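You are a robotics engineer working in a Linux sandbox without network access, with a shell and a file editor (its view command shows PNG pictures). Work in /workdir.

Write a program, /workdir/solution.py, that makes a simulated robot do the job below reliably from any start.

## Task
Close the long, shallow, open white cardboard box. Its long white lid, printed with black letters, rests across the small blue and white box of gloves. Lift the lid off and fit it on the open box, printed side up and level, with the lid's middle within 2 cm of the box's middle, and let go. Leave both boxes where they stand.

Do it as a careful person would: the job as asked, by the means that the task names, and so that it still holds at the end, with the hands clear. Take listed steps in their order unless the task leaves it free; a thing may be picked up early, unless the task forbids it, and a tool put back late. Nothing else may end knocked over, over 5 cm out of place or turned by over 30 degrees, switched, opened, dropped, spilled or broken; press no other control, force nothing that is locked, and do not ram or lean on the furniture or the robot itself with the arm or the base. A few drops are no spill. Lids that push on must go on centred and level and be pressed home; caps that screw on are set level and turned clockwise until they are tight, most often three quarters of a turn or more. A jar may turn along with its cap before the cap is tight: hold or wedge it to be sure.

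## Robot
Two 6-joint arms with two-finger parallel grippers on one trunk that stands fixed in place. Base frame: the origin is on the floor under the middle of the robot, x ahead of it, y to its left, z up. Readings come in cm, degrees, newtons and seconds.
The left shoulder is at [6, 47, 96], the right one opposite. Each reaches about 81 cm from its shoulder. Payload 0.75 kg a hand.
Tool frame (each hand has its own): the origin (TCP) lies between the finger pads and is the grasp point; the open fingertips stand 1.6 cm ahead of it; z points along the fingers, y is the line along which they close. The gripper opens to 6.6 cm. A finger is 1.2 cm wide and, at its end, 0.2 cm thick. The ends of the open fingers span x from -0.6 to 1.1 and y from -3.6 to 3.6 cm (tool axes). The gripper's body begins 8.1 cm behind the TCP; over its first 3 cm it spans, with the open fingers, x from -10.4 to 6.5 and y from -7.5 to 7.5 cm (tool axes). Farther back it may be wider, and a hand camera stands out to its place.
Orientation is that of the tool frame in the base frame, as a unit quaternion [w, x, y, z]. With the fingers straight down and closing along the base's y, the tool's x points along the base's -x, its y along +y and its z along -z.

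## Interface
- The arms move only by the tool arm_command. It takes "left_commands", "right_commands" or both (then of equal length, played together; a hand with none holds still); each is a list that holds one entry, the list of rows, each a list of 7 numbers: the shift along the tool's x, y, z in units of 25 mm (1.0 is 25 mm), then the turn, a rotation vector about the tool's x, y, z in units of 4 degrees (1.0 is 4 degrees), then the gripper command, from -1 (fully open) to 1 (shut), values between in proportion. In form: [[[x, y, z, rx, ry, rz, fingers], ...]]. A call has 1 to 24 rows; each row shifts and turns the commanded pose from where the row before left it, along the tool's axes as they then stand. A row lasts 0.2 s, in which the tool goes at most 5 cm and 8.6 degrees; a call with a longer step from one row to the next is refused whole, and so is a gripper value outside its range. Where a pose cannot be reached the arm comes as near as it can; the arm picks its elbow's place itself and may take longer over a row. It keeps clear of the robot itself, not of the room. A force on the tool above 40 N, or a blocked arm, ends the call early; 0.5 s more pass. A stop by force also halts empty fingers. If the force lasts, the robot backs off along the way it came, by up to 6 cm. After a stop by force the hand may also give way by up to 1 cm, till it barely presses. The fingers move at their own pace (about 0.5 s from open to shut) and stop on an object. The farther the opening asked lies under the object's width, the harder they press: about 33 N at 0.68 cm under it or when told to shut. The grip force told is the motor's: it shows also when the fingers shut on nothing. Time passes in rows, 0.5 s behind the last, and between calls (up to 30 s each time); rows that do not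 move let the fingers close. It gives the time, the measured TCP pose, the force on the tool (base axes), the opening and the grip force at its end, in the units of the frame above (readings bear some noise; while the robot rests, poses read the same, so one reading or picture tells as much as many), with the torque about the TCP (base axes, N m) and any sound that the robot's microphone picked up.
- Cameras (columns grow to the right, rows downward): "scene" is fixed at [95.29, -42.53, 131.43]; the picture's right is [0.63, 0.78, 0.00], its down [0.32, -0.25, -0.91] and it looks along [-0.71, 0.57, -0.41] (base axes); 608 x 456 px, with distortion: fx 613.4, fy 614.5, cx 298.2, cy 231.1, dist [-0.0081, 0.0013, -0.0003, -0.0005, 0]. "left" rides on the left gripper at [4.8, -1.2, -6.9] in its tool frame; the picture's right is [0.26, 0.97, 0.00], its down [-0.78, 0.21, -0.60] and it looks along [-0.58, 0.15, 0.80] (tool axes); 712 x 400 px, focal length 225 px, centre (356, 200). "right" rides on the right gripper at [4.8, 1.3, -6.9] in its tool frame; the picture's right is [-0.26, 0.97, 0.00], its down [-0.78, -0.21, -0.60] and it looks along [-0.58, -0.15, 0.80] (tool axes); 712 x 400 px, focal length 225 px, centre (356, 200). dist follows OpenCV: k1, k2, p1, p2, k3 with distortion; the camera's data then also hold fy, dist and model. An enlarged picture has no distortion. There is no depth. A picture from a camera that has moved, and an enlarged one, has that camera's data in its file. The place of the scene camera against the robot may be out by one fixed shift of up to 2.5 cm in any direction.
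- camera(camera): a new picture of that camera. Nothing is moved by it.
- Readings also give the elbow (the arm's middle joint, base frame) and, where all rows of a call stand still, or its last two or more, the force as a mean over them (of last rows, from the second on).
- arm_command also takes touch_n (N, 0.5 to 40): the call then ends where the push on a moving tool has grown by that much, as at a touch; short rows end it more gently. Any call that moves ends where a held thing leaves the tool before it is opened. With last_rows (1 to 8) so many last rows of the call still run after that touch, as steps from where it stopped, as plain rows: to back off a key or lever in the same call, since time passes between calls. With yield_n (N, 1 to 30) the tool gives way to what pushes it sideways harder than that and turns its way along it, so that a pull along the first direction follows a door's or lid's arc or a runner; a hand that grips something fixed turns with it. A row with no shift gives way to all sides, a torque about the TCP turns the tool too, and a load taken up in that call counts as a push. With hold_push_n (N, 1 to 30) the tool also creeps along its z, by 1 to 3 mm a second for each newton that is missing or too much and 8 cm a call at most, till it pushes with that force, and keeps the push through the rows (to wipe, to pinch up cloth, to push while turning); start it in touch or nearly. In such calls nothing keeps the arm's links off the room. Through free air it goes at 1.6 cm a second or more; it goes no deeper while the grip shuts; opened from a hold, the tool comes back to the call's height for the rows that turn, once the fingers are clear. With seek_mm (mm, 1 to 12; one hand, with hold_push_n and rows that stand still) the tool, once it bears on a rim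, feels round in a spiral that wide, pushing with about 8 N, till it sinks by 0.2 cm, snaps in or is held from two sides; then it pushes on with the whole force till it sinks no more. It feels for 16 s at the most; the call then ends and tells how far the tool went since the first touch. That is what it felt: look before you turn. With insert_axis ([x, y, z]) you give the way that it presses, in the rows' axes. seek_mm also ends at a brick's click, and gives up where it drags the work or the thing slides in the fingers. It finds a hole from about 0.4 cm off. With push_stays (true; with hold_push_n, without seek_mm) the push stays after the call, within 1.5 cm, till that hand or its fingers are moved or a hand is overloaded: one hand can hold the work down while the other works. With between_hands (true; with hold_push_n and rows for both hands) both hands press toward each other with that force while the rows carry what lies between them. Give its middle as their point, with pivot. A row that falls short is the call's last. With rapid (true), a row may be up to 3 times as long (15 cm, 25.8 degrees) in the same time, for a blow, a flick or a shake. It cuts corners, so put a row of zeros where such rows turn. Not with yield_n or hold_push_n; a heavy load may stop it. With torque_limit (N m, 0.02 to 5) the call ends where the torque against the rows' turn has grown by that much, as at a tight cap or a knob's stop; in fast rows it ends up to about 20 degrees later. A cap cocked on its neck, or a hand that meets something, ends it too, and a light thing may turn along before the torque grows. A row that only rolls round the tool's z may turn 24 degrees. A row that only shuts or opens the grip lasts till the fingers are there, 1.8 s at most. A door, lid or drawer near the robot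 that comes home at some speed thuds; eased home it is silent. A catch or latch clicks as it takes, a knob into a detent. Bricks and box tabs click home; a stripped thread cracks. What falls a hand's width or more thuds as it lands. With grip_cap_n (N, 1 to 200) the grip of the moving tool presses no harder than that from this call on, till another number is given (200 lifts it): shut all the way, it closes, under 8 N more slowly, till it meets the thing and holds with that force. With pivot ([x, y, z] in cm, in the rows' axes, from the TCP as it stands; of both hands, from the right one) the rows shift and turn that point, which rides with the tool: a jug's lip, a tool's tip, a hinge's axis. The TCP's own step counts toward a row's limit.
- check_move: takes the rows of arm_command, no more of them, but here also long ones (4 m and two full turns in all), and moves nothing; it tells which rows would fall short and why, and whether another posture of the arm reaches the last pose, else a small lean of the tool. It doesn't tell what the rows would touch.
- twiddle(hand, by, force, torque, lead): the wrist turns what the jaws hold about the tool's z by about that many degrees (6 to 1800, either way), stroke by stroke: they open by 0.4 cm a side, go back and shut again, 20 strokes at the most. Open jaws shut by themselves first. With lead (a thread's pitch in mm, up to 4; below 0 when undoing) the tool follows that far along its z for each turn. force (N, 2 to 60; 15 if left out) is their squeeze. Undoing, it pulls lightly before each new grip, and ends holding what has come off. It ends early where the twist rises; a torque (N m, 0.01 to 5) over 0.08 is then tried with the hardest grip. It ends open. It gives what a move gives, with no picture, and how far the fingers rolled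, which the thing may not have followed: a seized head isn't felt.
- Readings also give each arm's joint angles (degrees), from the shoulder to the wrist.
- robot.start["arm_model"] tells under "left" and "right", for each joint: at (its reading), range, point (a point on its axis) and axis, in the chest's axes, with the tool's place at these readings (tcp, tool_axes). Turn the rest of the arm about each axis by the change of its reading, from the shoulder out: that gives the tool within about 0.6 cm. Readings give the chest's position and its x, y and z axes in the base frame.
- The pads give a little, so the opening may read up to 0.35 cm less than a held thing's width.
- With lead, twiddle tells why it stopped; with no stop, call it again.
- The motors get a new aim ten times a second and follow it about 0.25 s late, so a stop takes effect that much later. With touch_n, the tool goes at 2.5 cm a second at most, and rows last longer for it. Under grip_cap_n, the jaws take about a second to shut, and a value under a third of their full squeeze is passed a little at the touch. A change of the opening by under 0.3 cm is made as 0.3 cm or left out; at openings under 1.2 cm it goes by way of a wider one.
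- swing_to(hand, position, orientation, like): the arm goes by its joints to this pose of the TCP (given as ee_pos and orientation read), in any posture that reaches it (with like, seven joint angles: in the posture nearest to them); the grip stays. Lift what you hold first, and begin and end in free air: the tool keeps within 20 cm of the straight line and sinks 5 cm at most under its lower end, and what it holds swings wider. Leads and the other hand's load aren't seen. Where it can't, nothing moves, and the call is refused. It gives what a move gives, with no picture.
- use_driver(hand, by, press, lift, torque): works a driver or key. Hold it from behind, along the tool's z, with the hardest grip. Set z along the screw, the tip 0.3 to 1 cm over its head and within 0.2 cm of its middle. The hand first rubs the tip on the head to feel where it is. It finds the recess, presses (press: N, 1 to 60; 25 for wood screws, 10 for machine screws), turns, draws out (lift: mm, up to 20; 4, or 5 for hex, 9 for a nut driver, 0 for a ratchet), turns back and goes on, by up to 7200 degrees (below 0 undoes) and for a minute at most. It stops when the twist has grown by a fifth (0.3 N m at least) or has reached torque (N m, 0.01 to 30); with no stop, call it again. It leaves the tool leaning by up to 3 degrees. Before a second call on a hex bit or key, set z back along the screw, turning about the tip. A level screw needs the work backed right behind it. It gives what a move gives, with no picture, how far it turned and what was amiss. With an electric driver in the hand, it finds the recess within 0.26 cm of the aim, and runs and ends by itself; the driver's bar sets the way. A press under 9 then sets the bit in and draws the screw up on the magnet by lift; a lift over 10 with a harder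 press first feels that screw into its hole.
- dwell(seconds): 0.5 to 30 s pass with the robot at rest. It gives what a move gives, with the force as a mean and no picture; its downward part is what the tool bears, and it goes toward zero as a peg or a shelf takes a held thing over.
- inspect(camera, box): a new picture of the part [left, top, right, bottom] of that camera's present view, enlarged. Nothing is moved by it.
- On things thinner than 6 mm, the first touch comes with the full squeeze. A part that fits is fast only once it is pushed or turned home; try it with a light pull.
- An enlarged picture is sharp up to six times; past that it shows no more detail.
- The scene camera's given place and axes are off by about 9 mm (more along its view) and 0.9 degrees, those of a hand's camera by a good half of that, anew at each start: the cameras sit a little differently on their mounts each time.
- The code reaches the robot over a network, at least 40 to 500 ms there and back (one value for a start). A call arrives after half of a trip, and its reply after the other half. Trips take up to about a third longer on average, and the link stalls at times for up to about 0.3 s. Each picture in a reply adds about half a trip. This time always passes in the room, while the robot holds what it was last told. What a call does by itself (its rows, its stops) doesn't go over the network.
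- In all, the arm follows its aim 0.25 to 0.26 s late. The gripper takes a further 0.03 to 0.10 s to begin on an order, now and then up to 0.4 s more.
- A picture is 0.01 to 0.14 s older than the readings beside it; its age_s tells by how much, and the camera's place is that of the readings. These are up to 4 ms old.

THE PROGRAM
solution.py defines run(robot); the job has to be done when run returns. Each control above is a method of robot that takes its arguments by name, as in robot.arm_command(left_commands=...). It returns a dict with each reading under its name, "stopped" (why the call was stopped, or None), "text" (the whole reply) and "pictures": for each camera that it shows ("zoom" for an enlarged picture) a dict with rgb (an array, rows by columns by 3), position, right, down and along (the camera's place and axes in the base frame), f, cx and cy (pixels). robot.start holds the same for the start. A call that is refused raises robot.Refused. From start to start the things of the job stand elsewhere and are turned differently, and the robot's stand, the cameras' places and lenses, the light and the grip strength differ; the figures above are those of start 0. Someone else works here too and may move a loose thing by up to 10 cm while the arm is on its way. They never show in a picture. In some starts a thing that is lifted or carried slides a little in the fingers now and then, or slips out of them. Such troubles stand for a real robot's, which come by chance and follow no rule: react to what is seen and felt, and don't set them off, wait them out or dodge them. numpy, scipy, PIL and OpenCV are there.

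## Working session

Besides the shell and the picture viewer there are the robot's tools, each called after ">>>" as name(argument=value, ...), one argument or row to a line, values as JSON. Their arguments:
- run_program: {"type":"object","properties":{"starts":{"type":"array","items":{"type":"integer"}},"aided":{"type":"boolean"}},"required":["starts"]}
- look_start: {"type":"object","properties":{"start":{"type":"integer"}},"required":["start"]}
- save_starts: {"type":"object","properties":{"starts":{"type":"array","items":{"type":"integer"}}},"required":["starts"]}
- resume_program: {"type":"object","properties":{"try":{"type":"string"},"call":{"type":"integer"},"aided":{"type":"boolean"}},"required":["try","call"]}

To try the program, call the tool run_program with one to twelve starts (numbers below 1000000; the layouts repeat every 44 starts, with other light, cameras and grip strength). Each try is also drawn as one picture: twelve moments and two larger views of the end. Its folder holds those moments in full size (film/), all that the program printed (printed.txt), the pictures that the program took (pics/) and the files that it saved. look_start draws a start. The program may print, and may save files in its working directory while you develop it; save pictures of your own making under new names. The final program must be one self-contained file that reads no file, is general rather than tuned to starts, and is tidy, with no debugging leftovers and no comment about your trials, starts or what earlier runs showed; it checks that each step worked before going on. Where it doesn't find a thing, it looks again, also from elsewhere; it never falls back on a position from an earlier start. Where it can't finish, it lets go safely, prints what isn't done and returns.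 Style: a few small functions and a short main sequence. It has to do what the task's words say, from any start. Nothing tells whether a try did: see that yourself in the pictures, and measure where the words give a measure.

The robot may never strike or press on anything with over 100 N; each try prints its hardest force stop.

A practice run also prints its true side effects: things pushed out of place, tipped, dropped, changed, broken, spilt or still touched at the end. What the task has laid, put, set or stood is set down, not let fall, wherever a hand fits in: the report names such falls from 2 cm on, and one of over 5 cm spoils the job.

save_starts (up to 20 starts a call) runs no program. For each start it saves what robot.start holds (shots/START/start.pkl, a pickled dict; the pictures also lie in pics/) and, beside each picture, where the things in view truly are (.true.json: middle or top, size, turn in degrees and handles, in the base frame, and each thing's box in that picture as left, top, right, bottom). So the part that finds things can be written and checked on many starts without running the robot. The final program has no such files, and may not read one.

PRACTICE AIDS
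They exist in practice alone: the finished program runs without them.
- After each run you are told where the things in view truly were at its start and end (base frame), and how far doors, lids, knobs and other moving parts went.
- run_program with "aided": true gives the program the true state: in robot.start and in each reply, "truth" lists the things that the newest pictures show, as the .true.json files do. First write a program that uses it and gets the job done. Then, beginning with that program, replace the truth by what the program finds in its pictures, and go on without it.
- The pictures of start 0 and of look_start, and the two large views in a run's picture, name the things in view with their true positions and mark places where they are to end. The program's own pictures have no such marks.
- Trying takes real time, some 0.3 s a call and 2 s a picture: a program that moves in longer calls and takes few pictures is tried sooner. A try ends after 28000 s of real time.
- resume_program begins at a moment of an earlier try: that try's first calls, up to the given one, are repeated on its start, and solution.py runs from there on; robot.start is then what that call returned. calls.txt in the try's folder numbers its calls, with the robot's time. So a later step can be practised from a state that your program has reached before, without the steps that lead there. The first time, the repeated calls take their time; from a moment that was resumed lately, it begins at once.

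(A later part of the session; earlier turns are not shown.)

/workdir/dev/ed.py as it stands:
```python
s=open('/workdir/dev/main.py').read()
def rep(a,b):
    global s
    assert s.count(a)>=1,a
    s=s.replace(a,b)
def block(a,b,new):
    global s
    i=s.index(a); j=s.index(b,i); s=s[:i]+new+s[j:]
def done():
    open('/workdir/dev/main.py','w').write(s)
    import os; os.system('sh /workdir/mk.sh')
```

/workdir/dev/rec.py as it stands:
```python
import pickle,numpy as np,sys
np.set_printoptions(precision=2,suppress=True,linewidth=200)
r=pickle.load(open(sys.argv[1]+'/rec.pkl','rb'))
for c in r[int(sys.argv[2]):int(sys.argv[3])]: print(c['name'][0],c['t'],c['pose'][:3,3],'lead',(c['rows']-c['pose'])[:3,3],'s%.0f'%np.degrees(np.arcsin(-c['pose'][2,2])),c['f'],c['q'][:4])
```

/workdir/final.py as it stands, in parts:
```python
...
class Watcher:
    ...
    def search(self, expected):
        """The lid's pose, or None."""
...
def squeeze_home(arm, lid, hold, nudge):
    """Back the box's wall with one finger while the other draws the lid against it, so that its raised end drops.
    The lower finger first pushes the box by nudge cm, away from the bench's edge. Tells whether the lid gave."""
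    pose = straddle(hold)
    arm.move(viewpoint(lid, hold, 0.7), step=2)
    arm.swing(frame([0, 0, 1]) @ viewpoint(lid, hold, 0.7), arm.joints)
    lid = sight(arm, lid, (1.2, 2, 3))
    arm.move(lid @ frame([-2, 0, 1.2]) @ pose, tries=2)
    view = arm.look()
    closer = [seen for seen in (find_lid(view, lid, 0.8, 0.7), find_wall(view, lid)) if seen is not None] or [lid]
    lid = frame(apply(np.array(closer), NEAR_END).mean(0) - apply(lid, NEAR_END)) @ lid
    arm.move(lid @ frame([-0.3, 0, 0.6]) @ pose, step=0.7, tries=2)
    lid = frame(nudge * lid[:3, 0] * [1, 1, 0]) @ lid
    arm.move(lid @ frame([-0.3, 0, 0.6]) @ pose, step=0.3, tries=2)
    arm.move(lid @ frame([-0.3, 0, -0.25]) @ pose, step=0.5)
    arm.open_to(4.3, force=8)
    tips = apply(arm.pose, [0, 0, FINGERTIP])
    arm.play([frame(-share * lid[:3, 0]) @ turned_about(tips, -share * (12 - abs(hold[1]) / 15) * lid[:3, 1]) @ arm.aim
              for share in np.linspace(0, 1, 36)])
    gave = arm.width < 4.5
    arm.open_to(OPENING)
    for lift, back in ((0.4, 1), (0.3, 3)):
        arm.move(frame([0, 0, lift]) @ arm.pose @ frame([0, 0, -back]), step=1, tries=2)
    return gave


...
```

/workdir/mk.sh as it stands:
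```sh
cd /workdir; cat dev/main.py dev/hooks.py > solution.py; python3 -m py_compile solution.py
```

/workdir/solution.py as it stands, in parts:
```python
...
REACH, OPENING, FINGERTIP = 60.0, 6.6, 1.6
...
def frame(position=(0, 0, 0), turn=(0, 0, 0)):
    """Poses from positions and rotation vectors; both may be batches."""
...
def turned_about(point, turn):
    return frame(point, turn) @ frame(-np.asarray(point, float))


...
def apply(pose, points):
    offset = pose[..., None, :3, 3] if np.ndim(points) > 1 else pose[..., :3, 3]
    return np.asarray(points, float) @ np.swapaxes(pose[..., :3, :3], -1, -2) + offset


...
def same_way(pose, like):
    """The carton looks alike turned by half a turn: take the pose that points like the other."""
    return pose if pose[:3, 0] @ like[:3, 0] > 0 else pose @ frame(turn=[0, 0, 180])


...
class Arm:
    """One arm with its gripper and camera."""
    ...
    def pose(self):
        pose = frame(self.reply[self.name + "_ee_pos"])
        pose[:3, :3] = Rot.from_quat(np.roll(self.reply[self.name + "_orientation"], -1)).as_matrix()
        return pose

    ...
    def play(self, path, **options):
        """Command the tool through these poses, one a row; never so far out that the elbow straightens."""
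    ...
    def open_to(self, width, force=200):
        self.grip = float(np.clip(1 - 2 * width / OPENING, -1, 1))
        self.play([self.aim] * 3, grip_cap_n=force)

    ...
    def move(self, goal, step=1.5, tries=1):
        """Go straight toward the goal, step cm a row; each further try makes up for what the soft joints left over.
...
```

```bash
cd /workdir; cat > dev/sq.py <<'E'
import glob,re,sys
import numpy as np
rows=[]
for f in sorted(glob.glob('runs/0[4-9]*_start*/log.txt')):
    if f[5:8]<sys.argv[1]: continue
    t=open(f).read().splitlines(); cur=None; n=0; hand=None
    def LB(l):
        m=re.search(r'L\[([-\d.]+) ([-\d.]+) ([-\d.]+)\] y(-?\d+).*B\[([-\d.]+) ([-\d.]+)\] y(-?[\d.]+)',l)
        if not m: return None
        v=list(map(float,m.groups())); a=np.radians(v[3]); e=np.array([np.cos(a),np.sin(a)])
        if abs(v[3])>90: e=-e
        return (np.array(v[:2])-v[4:6])@e, v[2], np.array(v[4:6])@e
    for l in t:
        if l.startswith('plan'): hand=l[5]
        if l.startswith('squarest'): cur=dict(f=f[5:-8],hold=re.search(r'\((.*)\)',l)[1].replace(' ',''),n=n,hand=hand); n+=1
        for tag in ('before','touch','closed','rock','away'):
            if l.startswith(tag) and cur is not None:
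                m=re.search(r'\[\s*([-\d.]+)\s+([-\d.]+)\s+([-\d.]+)\s*\] s(-?\d+) w ([\d.]+) ([-\d.]+)',l)
                cur[tag]=(list(map(float,m.groups())),LB(l))
        if l.startswith('end') and cur is not None:
            cur['end']=LB(l); rows.append(cur); cur=None
ok=0;tot=0
for r in rows:
    if 'touch' not in r or r['touch'][1] is None: continue
    good=r['end'][1]<92.2; tot+=1; ok+=good
    if len(sys.argv)>2 or not good:
        s=f"{r['f'].replace('_start','_'):8}{r['hand']} {r['hold']:10} n{r['n']} {'OK ' if good else 'BAD'}"
        for tag in ('touch','closed','rock'):
            if tag in r: v,lb=r[tag]; s+=f" | z{v[2]:.1f} s{v[3]:.0f} w{v[4]:.1f} f{v[5]:.0f} d{lb[0]:.1f} b{lb[2]-r['touch'][1][2]:.1f}"
        print(s)
print(ok,tot)
E
python3 dev/sq.py 047
```

```text
048_110 l 0,0,1      n0 BAD | z95.5 s38 w6.6 f0 d0.6 b0.0 | z95.6 s38 w6.2 f5 d0.6 b-0.1 | z95.4 s27 w5.4 f6 d0.3 b0.6
049_207 l 0,0,1      n0 BAD | z94.7 s47 w6.6 f1 d0.7 b0.0 | z94.7 s46 w6.5 f6 d0.7 b0.0 | z94.5 s35 w4.7 f5 d0.5 b-1.0
051_220 l 0,0,1      n0 BAD | z94.2 s46 w6.6 f2 d0.5 b0.0 | z94.0 s47 w5.0 f6 d0.0 b0.0
051_220 l 0,0,1      n1 BAD | z94.3 s47 w6.6 f0 d0.8 b0.0 | z94.1 s47 w4.5 f5 d0.3 b0.1
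051_220 l 0,0,1      n2 BAD | z94.2 s47 w6.6 f0 d0.7 b0.0 | z94.0 s47 w4.6 f7 d0.3 b-0.1
051_220 l 0,0,1      n3 BAD | z94.2 s47 w6.6 f0 d0.7 b0.0 | z94.0 s47 w4.4 f6 d0.4 b-0.3 | z93.8 s36 w4.3 f0 d0.6 b-0.5
051_220 l 0,0,1      n4 BAD | z94.0 s47 w6.6 f1 d0.6 b0.0 | z93.8 s47 w4.4 f2 d0.5 b-0.1 | z93.7 s35 w4.1 f0 d0.7 b0.0
051_220 l 0,0,1      n5 BAD | z94.1 s46 w6.6 f0 d1.0 b0.0 | z93.8 s47 w4.4 f6 d0.5 b-0.3 | z93.6 s35 w4.2 f0 d0.6 b-0.7
054_231 r 0,0,1      n0 BAD | z95.0 s43 w6.6 f0 d0.5 b0.0 | z95.8 s42 w4.4 f3 d0.4 b0.6 | z95.6 s31 w4.3 f0 d0.3 b0.4
055_251 l 0,0,1      n0 BAD | z94.7 s46 w6.6 f0 d1.6 b0.0 | z94.9 s46 w6.0 f5 d1.6 b-0.1 | z94.5 s35 w4.8 f5 d0.9 b-0.9
055_251 l 0,0,1      n1 BAD | z94.6 s47 w6.6 f0 d1.1 b0.0 | z94.6 s47 w6.5 f5 d0.9 b0.1 | z94.4 s35 w4.9 f6 d0.4 b0.2
059_35  l 0,60,1     n0 BAD | z94.4 s21 w6.6 f0 d1.0 b0.0 | z94.3 s20 w6.6 f9 d1.0 b0.0 | z94.1 s18 w6.5 f8 d0.5 b-0.8
060_211 l 0,60,1     n0 BAD | z94.4 s21 w6.6 f0 d0.9 b0.0 | z94.4 s20 w6.6 f8 d0.8 b0.1 | z94.1 s18 w6.5 f7 d0.3 b-0.8
060_255 l 0,60,1     n0 BAD | z94.3 s21 w6.6 f0 d1.2 b0.0 | z94.3 s20 w6.6 f10 d1.1 b0.1 | z94.0 s18 w6.6 f10 d0.5 b-0.8
061_387 l 0,60,1     n0 BAD | z94.4 s21 w6.6 f0 d1.5 b0.0 | z94.4 s21 w6.6 f8 d1.5 b0.2 | z94.1 s18 w6.6 f8 d0.8 b-0.7
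066_515 l 0,0,1      n0 BAD | z94.6 s47 w6.6 f1 d0.4 b0.0 | z94.6 s46 w6.3 f5 d0.4 b-0.0 | z94.5 s35 w4.8 f5 d0.2 b0.1
110 126
```

```bash
cd /workdir; cat > dev/sqtest.py <<'E'

def run(robot):
    class R: pass
    r0 = robot.start
    name = 'left' if r0['left_ee_pos'][2] < r0['right_ee_pos'][2] else 'right'
    rep = robot.camera(camera=name)
    proxy = R(); proxy.start = {**r0, 'pictures': rep['pictures']}; proxy.arm_command = robot.arm_command
    arm = Arm(proxy, name); arm.grip = -1.0
    T = {}
    def truth():
        for rep in (robot.camera(camera='scene'), robot.camera(camera=name)):
            T.update({t['name']: t for t in rep.get('truth', [])})
            if 'chart paper box' in T: break
        return T['chart paper box lid'], T['chart paper box']
    L, B0 = truth()
    lid = same_way(frame(L['centre'], [0, 0, L['yaw']]), frame()) @ frame(turn=[0, 5, 0])
    skew = 60 if abs(arm.pose[2, 2]) < 0.42 else 0
    def st(tag):
        T.update({t['name']: t for t in arm.reply.get('truth', [])})
        L, B = T['chart paper box lid'], T['chart paper box']
        print(f"{tag} z{arm.pose[2,3]:.1f} s{np.degrees(np.arcsin(-arm.pose[2,2])):.0f} w{arm.width:.1f} f{arm.reply[name+'_finger_force']:.0f} d{(np.array(L['centre'])-B['centre'])[:2]@lid[:2,0]:.1f} b{(np.array(B['centre'])-B0['centre'])[:2]@lid[:2,0]:.1f} Lz{L['centre'][2]}", end=' | ')
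    def rock(back, degrees, down=0, n=36):
        tips = apply(arm.pose, [0, 0, FINGERTIP])
        arm.play([frame(-share * (back * lid[:3, 0] + [0, 0, down])) @ turned_about(tips, -share * degrees * lid[:3, 1]) @ arm.aim for share in np.linspace(0, 1, n)])
    try:
        variant(arm, lid, skew, st, rock)
    except Trouble as t:
        print(str(t)[:60], end=' | ')
    arm.open_to(OPENING)
    for lift, back in ((0.4, 1), (0.3, 3)):
        arm.move(frame([0, 0, lift]) @ arm.pose @ frame([0, 0, -back]), step=1, tries=2)
    L, B = truth(); print('END', L['centre'][2], 'OK' if L['centre'][2] < 92.2 else 'BAD')
E
cat > sq.sh <<'E'
cd /workdir; cat final_061.py dev/sqtest.py dev/variant.py > solution.py; python3 -m py_compile solution.py
E
cat > dev/variant.py <<'E'
def variant(arm, lid, skew, st, rock):
    arm.open_to(4.3, force=8); st('closed')
    rock(1, 12 - skew / 15); st('rock')
    if arm.width > 4.5:
        arm.open_to(4.3, force=15); st('harder')
E
sh sq.sh
python3 - <<'E'
import re
for f in ['065_start471','066_start515','055_start251','049_start207','059_start35','060_start211','060_start255','061_start387','048_start110']:
    L=[l.split() for l in open(f'runs/{f}/calls.txt') if l[0].isdigit()]
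    t=[float(l[1]) for l in L]
    print(f,[L[i-1][0] for i in range(1,len(L)-1) if 5.7<t[i]-t[i-1]<6.9 and L[i][3]=='arm_command' and 5<t[i+1]-t[i]<6.5 and t[i-1]-t[i-2]<2.5])
E
```

```text
065_start471 ['95', '114', '133', '152', '171']
066_start515 ['87', '106']
055_start251 ['96', '114', '133']
049_start207 ['82', '100']
059_start35 ['103', '123']
060_start211 ['125', '144']
060_start255 ['110', '128']
061_start387 ['112', '132']
048_start110 ['109']
```

>>> resume_program(
  try="065_start471",
  call=94,
  aided=true,
)

```text
start 471: the program ran to its end; ended at 143 s after 13 calls; force stops 0; side effects: none; picture: runs/067_start471/film.png
truly, at the start (base frame, cm): chart paper box lid middle [44.0, 6.5, 98.2], turned 0.0 degrees; chart paper box middle [54.4, 31.3, 91.6], turned -178.0 degrees; box of nitrile gloves middle [44.0, 6.5, 93.3], turned -90.0 degrees; warming bath return hose middle [57.3, 48.0, 128.3]; steel bath lid middle [46.5, 61.0, 120.7], turned -90.0 degrees
truly, at the end (base frame, cm): chart paper box lid middle [56.2, 31.4, 93.3], turned 4.0 degrees; chart paper box middle [54.7, 31.4, 91.6], turned -176.0 degrees; box of nitrile gloves middle [44.0, 6.5, 93.3], turned -90.0 degrees; steel bath lid middle [46.5, 61.0, 120.7], turned -90.0 degrees; warming bath return hose middle [57.3, 48.0, 128.3]; warming bath cord middle [79.2, 26.7, 114.8]
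truly, parts that move: centrifuge lid turns from 0 (shut) to 100 (open) degrees: -0 at the start, -0 to -0 on the way, -0 at the end
closed z95.6 s47 w4.4 f3 d1.6 b0.7 Lz93.3 | rock z95.8 s35 w4.3 f0 d1.5 b0.8 Lz93.3 | END 93.3 BAD
```

>>> resume_program(
  try="065_start471",
  call=132,
  aided=true,
)

```text
start 471: the program ran to its end; ended at 218 s after 13 calls; force stops 0; side effects: none; picture: runs/068_start471/film.png
truly, at the start (base frame, cm): chart paper box lid middle [44.0, 6.5, 98.2], turned 0.0 degrees; chart paper box middle [54.4, 31.3, 91.6], turned -178.0 degrees; box of nitrile gloves middle [44.0, 6.5, 93.3], turned -90.0 degrees; warming bath return hose middle [57.3, 48.0, 128.3]; steel bath lid middle [46.5, 61.0, 120.7], turned -90.0 degrees
truly, at the end (base frame, cm): chart paper box lid middle [57.8, 30.5, 93.3], turned 5.0 degrees; chart paper box middle [56.8, 30.6, 91.6], turned -175.0 degrees; box of nitrile gloves middle [44.0, 6.5, 93.3], turned -90.0 degrees; steel bath lid middle [46.5, 61.0, 120.7], turned -90.0 degrees; warming bath return hose middle [57.3, 48.0, 128.3]
closed z95.6 s47 w4.4 f4 d1.1 b0.6 Lz93.3 | rock z95.8 s35 w4.3 f0 d1.0 b0.8 Lz93.3 | END 93.3 BAD
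```

>>> resume_program(
  try="066_start515",
  call=86,
  aided=true,
)

```text
start 515: the program ran to its end; ended at 151 s after 13 calls; force stops 0; side effects: none; picture: runs/069_start515/film.png
truly, at the start (base frame, cm): chart paper box lid middle [44.0, 6.5, 98.2], turned 0.0 degrees; chart paper box middle [54.4, 31.3, 91.6], turned -178.0 degrees; centrifuge speed knob middle [48.1, -46.0, 93.2], turned to 0.0 degrees (shut 0.0, open 270.0); centrifuge power button middle [48.7, -51.4, 92.6], slid to -0.0 (shut 0.0, open 0.2); centrifuge lid middle [62.9, -43.0, 107.6], turned to -0.0 degrees (shut 0.0, open 100.0); steel bath lid middle [46.5, 61.0, 120.7], turned -90.0 degrees; box of nitrile gloves middle [44.0, 6.5, 93.3], turned -90.0 degrees; centrifuge middle [63.2, -43.0, 98.0], turned -90.0 degrees
truly, at the end (base frame, cm): chart paper box lid middle [54.5, 31.6, 93.4], turned 3.0 degrees; chart paper box middle [54.2, 31.5, 91.6], turned -177.0 degrees; box of nitrile gloves middle [44.0, 6.5, 93.3], turned -90.0 degrees
truly, parts that move: centrifuge speed knob turns from 0 (shut) to 270 (open) degrees: 0 at the start, 0 to 0 on the way, 0 at the end; centrifuge power button slides from 0 (shut) to 2 (open) mm: -0 at the start, -0 to -0 on the way, -0 at the end; centrifuge lid turns from 0 (shut) to 100 (open) degrees: -0 at the start, -0 to -0 on the way, -0 at the end
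closed z95.1 s47 w5.4 f5 d0.3 b0.4 Lz93.4 | rock z94.8 s35 w4.4 f0 d0.3 b0.5 Lz93.4 | END 93.4 BAD
```

```bash
cd /workdir; sed -n 82,90p runs/066_start515/calls.txt; head -3 runs/066_start515/calls.txt; cat runs/069_start515/calls.txt | head -20; python3 dev/rec.py runs/066_start515 52 64
```

```text
82 120.8 s arm_command
83 121.0 s inspect
84 124.1 s arm_command
85 125.6 s arm_command
86 126.9 s arm_command
87 128.4 s arm_command
88 134.6 s arm_command
89 140.6 s arm_command
90 143.9 s arm_command
1 1.8 s arm_command
2 3.7 s arm_command
3 5.8 s swing_to
1 1.8 s arm_command
2 3.7 s arm_command
3 5.8 s swing_to
4 7.2 s arm_command
5 8.6 s swing_to
6 9.9 s arm_command
7 11.9 s swing_to
8 12.1 s inspect
9 13.2 s inspect
10 15.3 s swing_to
11 15.5 s inspect
12 16.6 s inspect
13 19.0 s swing_to
14 19.2 s inspect
15 20.4 s inspect
16 23.8 s swing_to
17 24.0 s inspect
18 25.1 s inspect
19 28.2 s swing_to
20 28.5 s inspect
l 125.6 [36.52 30.42 95.22] lead [ 0.41 -0.22  0.39] s47 [-9.7, 5.4, 0.3] [44.9, -12.9, 0.0, 136.6]
l 126.9 [36.55 30.51 95.09] lead [0.15 0.02 0.05] s47 [-0.5, -3.4, 5.5] [44.9, -12.8, 0.0, 137.0]
l 128.4 [36.55 30.48 94.58] lead [-0.16 -0.08 -0.35] s47 [-0.9, -0.9, 9.5] [45.0, -12.2, 0.0, 137.8]
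l 134.6 [36.54 30.45 94.63] lead [-0.15 -0.05 -0.4 ] s46 [-0.6, 2.8, 9.2] [45.4, -12.2, 0.0, 137.8]
l 140.6 [35.8  30.34 94.45] lead [-0.15  0.02 -0.31] s39 [-0.2, 2.3, 7.5] [50.1, -12.0, 0.0, 142.6]
l 143.9 [35.48 30.28 94.45] lead [-0.21  0.05 -0.35] s35 [0.7, -0.7, 10.5] [52.8, -11.3, 0.0, 144.9]
l 145.4 [35.29 30.37 94.06] lead [-0.02 -0.04  0.04] s35 [-0.3, -0.6, 4.6] [52.9, -10.9, 0.0, 145.2]
l 147.0 [34.5  30.37 94.84] lead [-0.04 -0.09  0.8 ] s36 [7.1, -4.6, -4.9] [54.5, -13.3, 0.0, 145.2]
l 148.3 [34.47 30.26 95.04] lead [-0.04 -0.    0.8 ] s35 [8.5, -7.8, -3.8] [54.9, -13.5, 0.0, 145.2]
l 150.2 [32.07 30.19 97.21] lead [-0.13  0.01  0.61] s35 [7.5, -8.8, -2.6] [60.8, -19.5, 0.0, 145.4]
l 153.4 [ 26.26  30.37 103.56] lead [-0.14 -0.15  0.79] s31 [2.9, -1.2, -8.6] [79.8, -29.2, 0.0, 140.9]
l 154.3 [ 26.1   30.41 103.66] lead [ 0.1  -0.02  0.79] s32 [0.6, -1.5, -7.8] [79.9, -29.2, 0.0, 140.4]
```

>>> resume_program(
  try="065_start471",
  call=95,
  aided=true,
)

```text
start 471: the program ran to its end; ended at 149 s after 14 calls; force stops 0; side effects: none; picture: runs/070_start471/film.png
truly, at the start (base frame, cm): chart paper box lid middle [44.0, 6.5, 98.2], turned 0.0 degrees; chart paper box middle [54.4, 31.3, 91.6], turned -178.0 degrees; box of nitrile gloves middle [44.0, 6.5, 93.3], turned -90.0 degrees; warming bath return hose middle [57.3, 48.0, 128.3]; steel bath lid middle [46.5, 61.0, 120.7], turned -90.0 degrees
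truly, at the end (base frame, cm): chart paper box lid middle [54.5, 31.2, 93.3], turned 4.0 degrees; chart paper box middle [53.5, 31.3, 91.6], turned -176.0 degrees; box of nitrile gloves middle [44.0, 6.5, 93.3], turned -90.0 degrees; steel bath lid middle [46.5, 61.0, 120.7], turned -90.0 degrees; warming bath return hose middle [57.3, 48.0, 128.3]; warming bath cord middle [79.2, 26.7, 114.8]
closed z94.8 s47 w6.2 f6 d2.0 b0.0 Lz93.3 | rock z94.4 s35 w5.1 f5 d1.1 b-0.1 Lz93.3 | harder z94.5 s35 w4.8 f13 d1.1 b-0.1 Lz93.3 | END 93.3 BAD
```

>>> resume_program(
  try="065_start471",
  call=133,
  aided=true,
)

```text
start 471: the program ran to its end; ended at 224 s after 14 calls; force stops 0; side effects: none; picture: runs/071_start471/film.png
truly, at the start (base frame, cm): chart paper box lid middle [44.0, 6.5, 98.2], turned 0.0 degrees; chart paper box middle [54.4, 31.3, 91.6], turned -178.0 degrees; box of nitrile gloves middle [44.0, 6.5, 93.3], turned -90.0 degrees; warming bath return hose middle [57.3, 48.0, 128.3]; steel bath lid middle [46.5, 61.0, 120.7], turned -90.0 degrees
truly, at the end (base frame, cm): chart paper box lid middle [56.0, 30.2, 93.4], turned 5.0 degrees; chart paper box middle [55.5, 30.2, 91.6], turned -175.0 degrees; box of nitrile gloves middle [44.0, 6.5, 93.3], turned -90.0 degrees; steel bath lid middle [46.5, 61.0, 120.7], turned -90.0 degrees; warming bath return hose middle [57.3, 48.0, 128.3]
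closed z94.7 s47 w6.2 f7 d1.2 b-0.0 Lz93.3 | rock z94.4 s35 w4.8 f5 d0.5 b-0.0 Lz93.3 | harder z94.5 s35 w4.6 f10 d0.5 b-0.0 Lz93.4 | END 93.4 BAD
```

>>> resume_program(
  try="066_start515",
  call=87,
  aided=true,
)

```text
start 515: the program ran to its end; ended at 153 s after 13 calls; force stops 0; side effects: none; picture: runs/072_start515/film.png
truly, at the start (base frame, cm): chart paper box lid middle [44.0, 6.5, 98.2], turned 0.0 degrees; chart paper box middle [54.4, 31.3, 91.6], turned -178.0 degrees; centrifuge speed knob middle [48.1, -46.0, 93.2], turned to 0.0 degrees (shut 0.0, open 270.0); centrifuge power button middle [48.7, -51.4, 92.6], slid to -0.0 (shut 0.0, open 0.2); centrifuge lid middle [62.9, -43.0, 107.6], turned to -0.0 degrees (shut 0.0, open 100.0); steel bath lid middle [46.5, 61.0, 120.7], turned -90.0 degrees; box of nitrile gloves middle [44.0, 6.5, 93.3], turned -90.0 degrees; centrifuge middle [63.2, -43.0, 98.0], turned -90.0 degrees
truly, at the end (base frame, cm): chart paper box lid middle [54.0, 31.6, 91.9], turned 3.0 degrees; box of nitrile gloves middle [44.0, 6.5, 93.3], turned -90.0 degrees
truly, parts that move: centrifuge speed knob turns from 0 (shut) to 270 (open) degrees: 0 at the start, 0 to 0 on the way, 0 at the end; centrifuge power button slides from 0 (shut) to 2 (open) mm: -0 at the start, -0 to -0 on the way, -0 at the end; centrifuge lid turns from 0 (shut) to 100 (open) degrees: -0 at the start, -0 to -0 on the way, -0 at the end
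closed z94.6 s47 w6.3 f5 d0.4 b0.0 Lz93.3 | rock z93.9 s36 w4.5 f0 d0.1 b0.2 Lz92.7 | END 91.9 OK
```

```bash
cd /workdir; cat > dev/sq2.py <<'E'
import glob,re,sys
import numpy as np
def LB(l):
    m=re.search(r'L\[([-\d.]+) ([-\d.]+) ([-\d.]+)\] y(-?\d+).*B\[([-\d.]+) ([-\d.]+)\] y(-?[\d.]+)',l)
    if not m: return None
    v=list(map(float,m.groups())); a=np.radians(v[3]); e=np.array([np.cos(a),np.sin(a)])
    if abs(v[3])>90: e=-e
    return (np.array(v[:2])-v[4:6])@e, v[2], np.array(v[4:6])@e
rows=[]
for f in sorted(glob.glob('runs/0[4-9]*_start*/log.txt')):
    if f[5:8]<sys.argv[1]: continue
    cur=None; last=None
    for l in open(f):
        if l.startswith('plan'): hand=l[5]
        if l.startswith('squarest'): cur=dict(f=f[5:-8].replace('_start','_'),hand=hand,skew=re.search(r'\((.*)\)',l)[1].split(', ')[1],d0=last,offs=[])
        if cur is not None and 'before' not in cur:
            m=re.search(r'(find lid|near) m([\d.]+).*off \[\s*([-\d.]+)\s+([-\d.]+)\s+([-\d.]+)\s*\]',l)
            if m: cur['offs'].append((m[1][0],*map(float,m.groups()[1:])))
            if l.startswith('before'): cur['before']=LB(l)
        if l.startswith('end'):
            last=LB(l)
            if cur is not None and cur.get('before') and cur['d0']: cur['ok']=last[1]<92.2; rows.append(cur)
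            cur=None
out=[]
for r in rows:
    o=[x for x in r['offs'][1:] if x[1]>0.5][-2:]
    if not o: continue
    o=np.mean([x[2:] for x in o],0); out.append((r['before'][0]-r['d0'][0],r['f'],r['hand'],r['skew'],r['d0'][0],o,r['before'][2]-r['d0'][2],r['ok']))
out.sort(key=lambda x:-x[0])
for x in out[:int(sys.argv[2])]: print(f"push {x[0]:.1f} {x[1]} {x[2]} sk{x[3]} d0 {x[4]:.1f} off {np.round(x[5],1)} boxmove {x[6]:.1f} {x[7]}")
O=np.array([x[5] for x in out]); print(len(out),np.percentile(O,[2,10,50,90,98],axis=0).round(1)); print(np.percentile([x[4] for x in out],[10,50,90,98]))
E
python3 dev/sq2.py 052 26
```

```text
push 1.3 055_251 l sk0 d0 0.3 off [ 1.  -0.7  1.2] boxmove 3.7 False
push 0.6 060_211 l sk60 d0 0.2 off [ 0.5 -0.1  0.2] boxmove 1.0 True
push 0.5 061_387 l sk60 d0 0.9 off [ 0.1 -0.2  0.2] boxmove 0.6 False
push 0.3 066_471 l sk0 d0 0.5 off [ 0.7 -0.6  1.3] boxmove 0.8 True
push 0.2 055_241 l sk0 d0 0.4 off [0.3 0.2 0. ] boxmove 0.3 True
push 0.1 054_227 l sk0 d0 0.3 off [-0.2  0.4 -0.9] boxmove 1.5 True
push 0.1 066_515 l sk0 d0 0.2 off [ 0.4 -0.3  1.1] boxmove 0.8 True
push 0.1 055_251 l sk0 d0 0.9 off [ 0.9 -0.4  1.1] boxmove 0.6 False
push 0.1 054_231 r sk0 d0 0.4 off [ 0.1 -0.8 -0.5] boxmove 0.4 False
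push 0.1 060_121 l sk0 d0 0.3 off [-0.1 -0.2 -0.1] boxmove 1.3 True
push 0.1 060_84 l sk0 d0 0.4 off [ 0.2  1.2 -0.1] boxmove 0.8 True
push 0.1 055_251 l sk0 d0 0.3 off [ 0.5 -0.6  1.1] boxmove 0.6 True
push 0.1 055_243 l sk0 d0 0.4 off [ 0.1  0.8 -1. ] boxmove 0.8 True
push 0.1 061_387 l sk60 d0 0.8 off [ 0.4 -0.2  0.2] boxmove 0.6 True
push 0.1 060_167 l sk60 d0 0.9 off [ 1.3  0.4 -0.4] boxmove 1.0 False
push 0.1 060_255 l sk60 d0 1.1 off [ 0.6 -0.2  0. ] boxmove 1.8 False
push 0.1 057_35 l sk45.0 d0 1.1 off [ 0.  -0.   0.4] boxmove 0.6 True
push 0.0 054_226 r sk0 d0 0.4 off [ 0.3 -1.2 -0.6] boxmove 0.2 True
push 0.0 060_86 r sk0 d0 0.4 off [0.2 1.1 0.1] boxmove 0.9 True
push 0.0 059_166 l sk0 d0 0.4 off [ 0.3  1.7 -0.1] boxmove 0.1 True
push 0.0 059_76 r sk0 d0 0.4 off [0.2 0.3 0.6] boxmove 1.1 True
push 0.0 060_120 r sk0 d0 0.4 off [0.4 0.6 0.5] boxmove 0.9 True
push 0.0 053_245 l sk45 d0 0.6 off [-0.3 -0.1  0. ] boxmove 2.2 True
push 0.0 053_220 l sk0 d0 0.4 off [ 0.4 -0.8  0.9] boxmove 1.7 True
push 0.0 059_80 l sk0 d0 0.3 off [ 0.3 -0.3  0.5] boxmove 0.7 True
push 0.0 054_231 r sk0 d0 0.3 off [ 0.2 -0.4 -0.6] boxmove 0.8 True
76 [[-0.4 -0.9 -0.9]
 [-0.3 -0.6 -0.6]
 [ 0.2 -0.2  0.1]
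 [ 0.5  0.6  0.8]
 [ 1.   1.2  1.2]]
[0.30681594 0.41206841 0.90985566 1.06894972]
```

```bash
cd /workdir; python3 - <<'E'
exec(open('/workdir/dev/ed.py').read())
rep('arm.move(lid @ frame([-2, 0, 1.2]) @ pose, tries=2)','arm.move(lid @ frame([-2.5, 0, 2]) @ pose, tries=2)')
done()
E
```

```text
(no output)
```

>>> run_program(
  starts=[471,251,603,647,691,735,519,563,509,526,513,521],
  aided=true,
)

```text
start 471: the program ran to its end; ended at 146 s after 101 calls; force stops 0; side effects: none; picture: runs/073_start471/film.png
truly, at the start (base frame, cm): chart paper box lid middle [44.0, 6.5, 98.2], turned 0.0 degrees; chart paper box middle [54.4, 31.3, 91.6], turned -178.0 degrees; box of nitrile gloves middle [44.0, 6.5, 93.3], turned -90.0 degrees; warming bath return hose middle [57.3, 48.0, 128.3]; steel bath lid middle [46.5, 61.0, 120.7], turned -90.0 degrees
truly, at the end (base frame, cm): chart paper box lid middle [54.5, 32.0, 91.9], turned 3.0 degrees; chart paper box middle [54.4, 31.9, 91.6], turned -177.0 degrees; box of nitrile gloves middle [44.0, 6.5, 93.3], turned -90.0 degrees; warming bath return hose middle [57.3, 48.0, 128.3]; steel bath lid middle [46.5, 61.0, 120.7], turned -90.0 degrees
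truly, parts that move: centrifuge lid turns from 0 (shut) to 100 (open) degrees: -0 at the start, -0 to -0 on the way, -0 at the end; centrifuge speed knob turns from 0 (shut) to 270 (open) degrees: 0 at the start, 0 to 0 on the way, 0 at the end

start 251: the program ran to its end; ended at 153 s after 107 calls; force stops 0; side effects: none; picture: runs/073_start251/film.png
truly, at the start (base frame, cm): chart paper box lid middle [44.0, 6.5, 98.2], turned 0.0 degrees; chart paper box middle [54.4, 31.3, 91.6], turned -178.0 degrees; centrifuge speed knob middle [48.1, -46.0, 93.2], turned to 0.0 degrees (shut 0.0, open 270.0); centrifuge power button middle [48.7, -51.4, 92.6], slid to -0.0 (shut 0.0, open 0.2); box of nitrile gloves middle [44.0, 6.5, 93.3], turned -90.0 degrees; centrifuge lid middle [62.9, -43.0, 107.6], turned to -0.0 degrees (shut 0.0, open 100.0); warming bath return hose middle [57.3, 48.0, 128.3]; steel bath lid middle [46.5, 61.0, 120.7], turned -90.0 degrees; centrifuge middle [63.2, -43.0, 98.0], turned -90.0 degrees
truly, at the end (base frame, cm): chart paper box lid middle [54.4, 31.8, 91.9], turned 3.0 degrees; chart paper box middle [54.3, 31.8, 91.6], turned -177.0 degrees; box of nitrile gloves middle [44.0, 6.5, 93.3], turned -90.0 degrees; warming bath return hose middle [57.3, 48.0, 128.3]; steel bath lid middle [46.5, 61.0, 120.7], turned -90.0 degrees
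truly, parts that move: centrifuge speed knob turns from 0 (shut) to 270 (open) degrees: 0 at the start, 0 to 0 on the way, 0 at the end; centrifuge power button slides from 0 (shut) to 2 (open) mm: -0 at the start, -0 to -0 on the way, -0 at the end; centrifuge lid turns from 0 (shut) to 100 (open) degrees: -0 at the start, -0 to -0 on the way, -0 at the end

start 603: the program ran to its end; ended at 155 s after 113 calls; force stops 0; side effects: none; picture: runs/073_start603/film.png
truly, at the start (base frame, cm): chart paper box lid middle [44.0, 6.5, 98.2], turned 0.0 degrees; chart paper box middle [54.4, 31.3, 91.6], turned -178.0 degrees; centrifuge speed knob middle [48.1, -46.0, 93.2], turned to 0.0 degrees (shut 0.0, open 270.0); centrifuge power button middle [48.7, -51.4, 92.6], slid to -0.0 (shut 0.0, open 0.2); centrifuge lid middle [62.9, -43.0, 107.6], turned to -0.0 degrees (shut 0.0, open 100.0); steel bath lid middle [46.5, 61.0, 120.7], turned -90.0 degrees; centrifuge middle [63.2, -43.0, 98.0], turned -90.0 degrees; box of nitrile gloves middle [44.0, 6.5, 93.3], turned -90.0 degrees
truly, at the end (base frame, cm): chart paper box lid middle [54.3, 31.9, 91.9], turned 3.0 degrees; chart paper box middle [54.2, 31.9, 91.6], turned -177.0 degrees; box of nitrile gloves middle [44.0, 6.5, 93.3], turned -90.0 degrees; steel bath lid middle [46.5, 61.0, 120.7], turned -90.0 degrees
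truly, parts that move: centrifuge speed knob turns from 0 (shut) to 270 (open) degrees: 0 at the start, 0 to 0 on the way, 0 at the end; centrifuge power button slides from 0 (shut) to 2 (open) mm: -0 at the start, -0 to -0 on the way, -0 at the end; centrifuge lid turns from 0 (shut) to 100 (open) degrees: -0 at the start, -0 to -0 on the way, -0 at the end

start 647: the program ran to its end; ended at 219 s after 166 calls; force stops 0; side effects: none; picture: runs/073_start647/film.png
truly, at the start (base frame, cm): chart paper box lid middle [44.0, 6.5, 98.2], turned 0.0 degrees; chart paper box middle [54.4, 31.3, 91.6], turned -178.0 degrees; centrifuge speed knob middle [48.1, -46.0, 93.2], turned to 0.0 degrees (shut 0.0, open 270.0); centrifuge power button middle [48.7, -51.4, 92.6], slid to -0.0 (shut 0.0, open 0.2); warming bath return hose middle [57.3, 48.0, 128.3]; steel bath lid middle [46.5, 61.0, 120.7], turned -90.0 degrees; centrifuge lid middle [62.9, -43.0, 107.6], turned to -0.0 degrees (shut 0.0, open 100.0); box of nitrile gloves middle [44.0, 6.5, 93.3], turned -90.0 degrees; centrifuge middle [63.2, -43.0, 98.0], turned -90.0 degrees
truly, at the end (base frame, cm): chart paper box lid middle [52.6, 31.2, 91.9], turned 0.0 degrees; chart paper box middle [52.5, 31.2, 91.6], turned 180.0 degrees; box of nitrile gloves middle [44.0, 6.5, 93.3], turned -90.0 degrees; steel bath lid middle [46.5, 61.0, 120.7], turned -90.0 degrees; warming bath return hose middle [57.3, 48.0, 128.3]
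truly, parts that move: centrifuge speed knob turns from 0 (shut) to 270 (open) degrees: 0 at the start, 0 to 0 on the way, 0 at the end; centrifuge power button slides from 0 (shut) to 2 (open) mm: -0 at the start, -0 to -0 on the way, -0 at the end; centrifuge lid turns from 0 (shut) to 100 (open) degrees: -0 at the start, -0 to -0 on the way, -0 at the end

start 691: the program ran to its end; ended at 166 s after 115 calls; force stops 0; side effects: none; picture: runs/073_start691/film.png
truly, at the start (base frame, cm): chart paper box lid middle [44.0, 6.5, 98.2], turned 0.0 degrees; chart paper box middle [54.4, 31.3, 91.6], turned -178.0 degrees; centrifuge speed knob middle [48.1, -46.0, 93.2], turned to 0.0 degrees (shut 0.0, open 270.0); centrifuge power button middle [48.7, -51.4, 92.6], slid to -0.0 (shut 0.0, open 0.2); centrifuge lid middle [62.9, -43.0, 107.6], turned to -0.0 degrees (shut 0.0, open 100.0); warming bath return hose middle [57.3, 48.0, 128.3]; steel bath lid middle [46.5, 61.0, 120.7], turned -90.0 degrees; box of nitrile gloves middle [44.0, 6.5, 93.3], turned -90.0 degrees; centrifuge middle [63.2, -43.0, 98.0], turned -90.0 degrees
truly, at the end (base frame, cm): chart paper box lid middle [54.5, 31.8, 91.9], turned 3.0 degrees; chart paper box middle [54.4, 31.8, 91.6], turned -177.0 degrees; box of nitrile gloves middle [44.0, 6.5, 93.3], turned -90.0 degrees; warming bath return hose middle [57.3, 48.0, 128.3]; steel bath lid middle [46.5, 61.0, 120.7], turned -90.0 degrees; warming bath cord middle [79.2, 26.7, 114.8]
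truly, parts that move: centrifuge speed knob turns from 0 (shut) to 270 (open) degrees: 0 at the start, 0 to 0 on the way, 0 at the end; centrifuge power button slides from 0 (shut) to 2 (open) mm: -0 at the start, -0 to -0 on the way, -0 at the end; centrifuge lid turns from 0 (shut) to 100 (open) degrees: -0 at the start, -0 to -0 on the way, -0 at the end

start 735: the program ran to its end; ended at 153 s after 102 calls; force stops 0; side effects: none; picture: runs/073_start735/film.png
truly, at the start (base frame, cm): chart paper box lid middle [44.0, 6.5, 98.2], turned 0.0 degrees; chart paper box middle [54.4, 31.3, 91.6], turned -178.0 degrees; centrifuge speed knob middle [48.1, -46.0, 93.2], turned to 0.0 degrees (shut 0.0, open 270.0); centrifuge power button middle [48.7, -51.4, 92.6], slid to -0.0 (shut 0.0, open 0.2); box of nitrile gloves middle [44.0, 6.5, 93.3], turned -90.0 degrees; centrifuge lid middle [62.9, -43.0, 107.6], turned to -0.0 degrees (shut 0.0, open 100.0); warming bath return hose middle [57.3, 48.0, 128.3]; steel bath lid middle [46.5, 61.0, 120.7], turned -90.0 degrees; centrifuge middle [63.2, -43.0, 98.0], turned -90.0 degrees
truly, at the end (base frame, cm): chart paper box lid middle [54.2, 31.6, 91.9], turned 3.0 degrees; chart paper box middle [54.1, 31.7, 91.6], turned -177.0 degrees; box of nitrile gloves middle [44.0, 6.5, 93.3], turned -90.0 degrees; warming bath return hose middle [57.3, 48.0, 128.3]; steel bath lid middle [46.5, 61.0, 120.7], turned -90.0 degrees; warming bath cord middle [79.2, 26.7, 114.8]
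truly, parts that move: centrifuge speed knob turns from 0 (shut) to 270 (open) degrees: 0 at the start, 0 to 0 on the way, 0 at the end; centrifuge power button slides from 0 (shut) to 2 (open) mm: -0 at the start, -0 to -0 on the way, -0 at the end; centrifuge lid turns from 0 (shut) to 100 (open) degrees: -0 at the start, -0 to -0 on the way, -0 at the end

start 519: the program ran to its end; ended at 226 s after 130 calls; force stops 0; side effects: none; picture: runs/073_start519/film.png
truly, at the start (base frame, cm): chart paper box lid middle [40.9, -13.0, 98.2], turned 0.0 degrees; chart paper box middle [35.4, 19.3, 91.6], turned 137.0 degrees; centrifuge power button middle [48.7, -56.4, 92.6], slid to -0.0 (shut 0.0, open 0.2); centrifuge speed knob middle [48.1, -51.0, 93.2], turned to 0.0 degrees (shut 0.0, open 270.0); box of nitrile gloves middle [40.9, -13.0, 93.3], turned -90.0 degrees; centrifuge lid middle [62.9, -48.0, 107.6], turned to -0.0 degrees (shut 0.0, open 100.0); centrifuge middle [63.2, -48.0, 98.0], turned -90.0 degrees
truly, at the end (base frame, cm): chart paper box lid middle [36.1, 19.2, 91.9], turned -41.0 degrees; chart paper box middle [36.1, 19.4, 91.6], turned 139.0 degrees; box of nitrile gloves middle [40.9, -13.0, 93.3], turned -90.0 degrees; steel bath lid middle [46.5, 56.0, 120.7], turned -90.0 degrees
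truly, parts that move: centrifuge power button slides from 0 (shut) to 2 (open) mm: -0 at the start, -0 to -0 on the way, -0 at the end; centrifuge speed knob turns from 0 (shut) to 270 (open) degrees: 0 at the start, 0 to 0 on the way, 0 at the end; centrifuge lid turns from 0 (shut) to 100 (open) degrees: -0 at the start, -0 to -0 on the way, -0 at the end

start 563: the program ran to its end; ended at 211 s after 139 calls; force stops 0; side effects: none; picture: runs/073_start563/film.png
truly, at the start (base frame, cm): chart paper box lid middle [40.9, -13.0, 98.2], turned 0.0 degrees; chart paper box middle [35.4, 19.3, 91.6], turned 137.0 degrees; centrifuge power button middle [48.7, -56.4, 92.6], slid to -0.0 (shut 0.0, open 0.2); centrifuge speed knob middle [48.1, -51.0, 93.2], turned to 0.0 degrees (shut 0.0, open 270.0); box of nitrile gloves middle [40.9, -13.0, 93.3], turned -90.0 degrees; centrifuge lid middle [62.9, -48.0, 107.6], turned to -0.0 degrees (shut 0.0, open 100.0); centrifuge middle [63.2, -48.0, 98.0], turned -90.0 degrees
truly, at the end (base frame, cm): chart paper box lid middle [36.2, 19.4, 91.9], turned -41.0 degrees; chart paper box middle [36.2, 19.5, 91.6], turned 139.0 degrees; box of nitrile gloves middle [40.9, -13.0, 93.3], turned -90.0 degrees; steel bath lid middle [46.5, 56.0, 120.7], turned -90.0 degrees
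truly, parts that move: centrifuge power button slides from 0 (shut) to 2 (open) mm: -0 at the start, -0 to -0 on the way, -0 at the end; centrifuge speed knob turns from 0 (shut) to 270 (open) degrees: 0 at the start, 0 to 0 on the way, 0 at the end; centrifuge lid turns from 0 (shut) to 100 (open) degrees: -0 at the start, -0 to -0 on the way, -0 at the end

start 509: the program ran to its end; ended at 213 s after 139 calls; force stops 0; side effects: none; picture: runs/073_start509/film.png
truly, at the start (base frame, cm): chart paper box lid middle [44.0, 0.4, 98.2], turned 0.0 degrees; chart paper box middle [35.8, 31.3, 91.6], turned 164.0 degrees; centrifuge speed knob middle [48.1, -46.0, 93.2], turned to 0.0 degrees (shut 0.0, open 270.0); centrifuge power button middle [48.7, -51.4, 92.6], slid to -0.0 (shut 0.0, open 0.2); centrifuge lid middle [62.9, -43.0, 107.6], turned to -0.0 degrees (shut 0.0, open 100.0); centrifuge middle [63.2, -43.0, 98.0], turned -90.0 degrees; box of nitrile gloves middle [44.0, 0.4, 93.3], turned -90.0 degrees
truly, at the end (base frame, cm): chart paper box lid middle [37.4, 31.2, 91.9], turned -14.0 degrees; chart paper box middle [37.3, 31.2, 91.6], turned 166.0 degrees; box of nitrile gloves middle [44.0, 0.4, 93.3], turned -90.0 degrees
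truly, parts that move: centrifuge speed knob turns from 0 (shut) to 270 (open) degrees: 0 at the start, 0 to 0 on the way, 0 at the end; centrifuge power button slides from 0 (shut) to 2 (open) mm: -0 at the start, -0 to -0 on the way, -0 at the end; centrifuge lid turns from 0 (shut) to 100 (open) degrees: -0 at the start, -0 to -0 on the way, -0 at the end

start 526: the program ran to its end; ended at 123 s after 91 calls; force stops 0; side effects: none; picture: runs/073_start526/film.png
truly, at the start (base frame, cm): chart paper box lid middle [49.0, -21.0, 98.2], turned 0.0 degrees; chart paper box middle [49.0, 9.0, 91.6], turned -165.0 degrees; box of nitrile gloves middle [49.0, -21.0, 93.3], turned -90.0 degrees
truly, at the end (base frame, cm): chart paper box lid middle [48.7, 9.3, 91.9], turned 16.0 degrees; chart paper box middle [48.7, 9.2, 91.6], turned -164.0 degrees; box of nitrile gloves middle [49.0, -21.0, 93.3], turned -90.0 degrees; warming bath return hose middle [62.3, 38.0, 128.3]; steel bath lid middle [51.5, 51.0, 120.7], turned -90.0 degrees
truly, parts that move: centrifuge lid turns from 0 (shut) to 100 (open) degrees: -0 at the start, -0 to -0 on the way, -0 at the end
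Trouble: stopped in row 18 (right hand): the held thing left the tool; the commanded pose is now the measured one

start 513: the program ran to its end; ended at 228 s after 135 calls; force stops 0; side effects: none; picture: runs/073_start513/film.png
truly, at the start (base frame, cm): chart paper box lid middle [54.0, -9.7, 98.2], turned 0.0 degrees; chart paper box middle [58.6, 16.2, 91.6], turned -178.0 degrees; centrifuge power button middle [58.7, -61.4, 92.6], slid to -0.0 (shut 0.0, open 0.2); box of nitrile gloves middle [54.0, -9.7, 93.3], turned -90.0 degrees; centrifuge lid middle [72.9, -53.0, 107.6], turned to -0.0 degrees (shut 0.0, open 100.0); steel bath lid middle [56.5, 51.0, 120.7], turned -90.0 degrees; centrifuge middle [73.2, -53.0, 98.0], turned -90.0 degrees
truly, at the end (base frame, cm): chart paper box lid middle [58.6, 16.9, 91.9], turned 4.0 degrees; chart paper box middle [58.5, 16.9, 91.6], turned -176.0 degrees; box of nitrile gloves middle [54.0, -9.7, 93.3], turned -90.0 degrees; warming bath return hose middle [67.3, 38.0, 128.3]; steel bath lid middle [56.5, 51.0, 120.7], turned -90.0 degrees
truly, parts that move: centrifuge power button slides from 0 (shut) to 2 (open) mm: -0 at the start, -0 to -0 on the way, -0 at the end; centrifuge lid turns from 0 (shut) to 100 (open) degrees: -0 at the start, -0 to -0 on the way, -0 at the end

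start 521: the program ran to its end; ended at 129 s after 96 calls; force stops 0; side effects: none; picture: runs/073_start521/film.png
truly, at the start (base frame, cm): chart paper box lid middle [54.0, -22.9, 98.2], turned 0.0 degrees; chart paper box middle [47.1, 15.8, 91.6], turned -161.0 degrees; centrifuge power button middle [58.7, -56.4, 92.6], slid to -0.0 (shut 0.0, open 0.2); centrifuge speed knob middle [58.1, -51.0, 93.2], turned to 0.0 degrees (shut 0.0, open 270.0)
truly, at the end (base frame, cm): chart paper box lid middle [47.2, 16.0, 91.9], turned 20.0 degrees; chart paper box middle [47.1, 16.1, 91.6], turned -160.0 degrees; warming bath return hose middle [67.3, 43.0, 128.3]; steel bath lid middle [56.5, 56.0, 120.7], turned -90.0 degrees
truly, parts that move: centrifuge power button slides from 0 (shut) to 2 (open) mm: -0 at the start, -0 to -0 on the way, -0 at the end; centrifuge speed knob turns from 0 (shut) to 270 (open) degrees: 0 at the start, 0 to 0 on the way, 0 at the end; centrifuge lid turns from 0 (shut) to 100 (open) degrees: -0 at the start, -0 to -0 on the way, -0 at the end
Trouble: stopped in row 15 (right hand): the held thing left the tool; the commanded pose is now the measured one
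```

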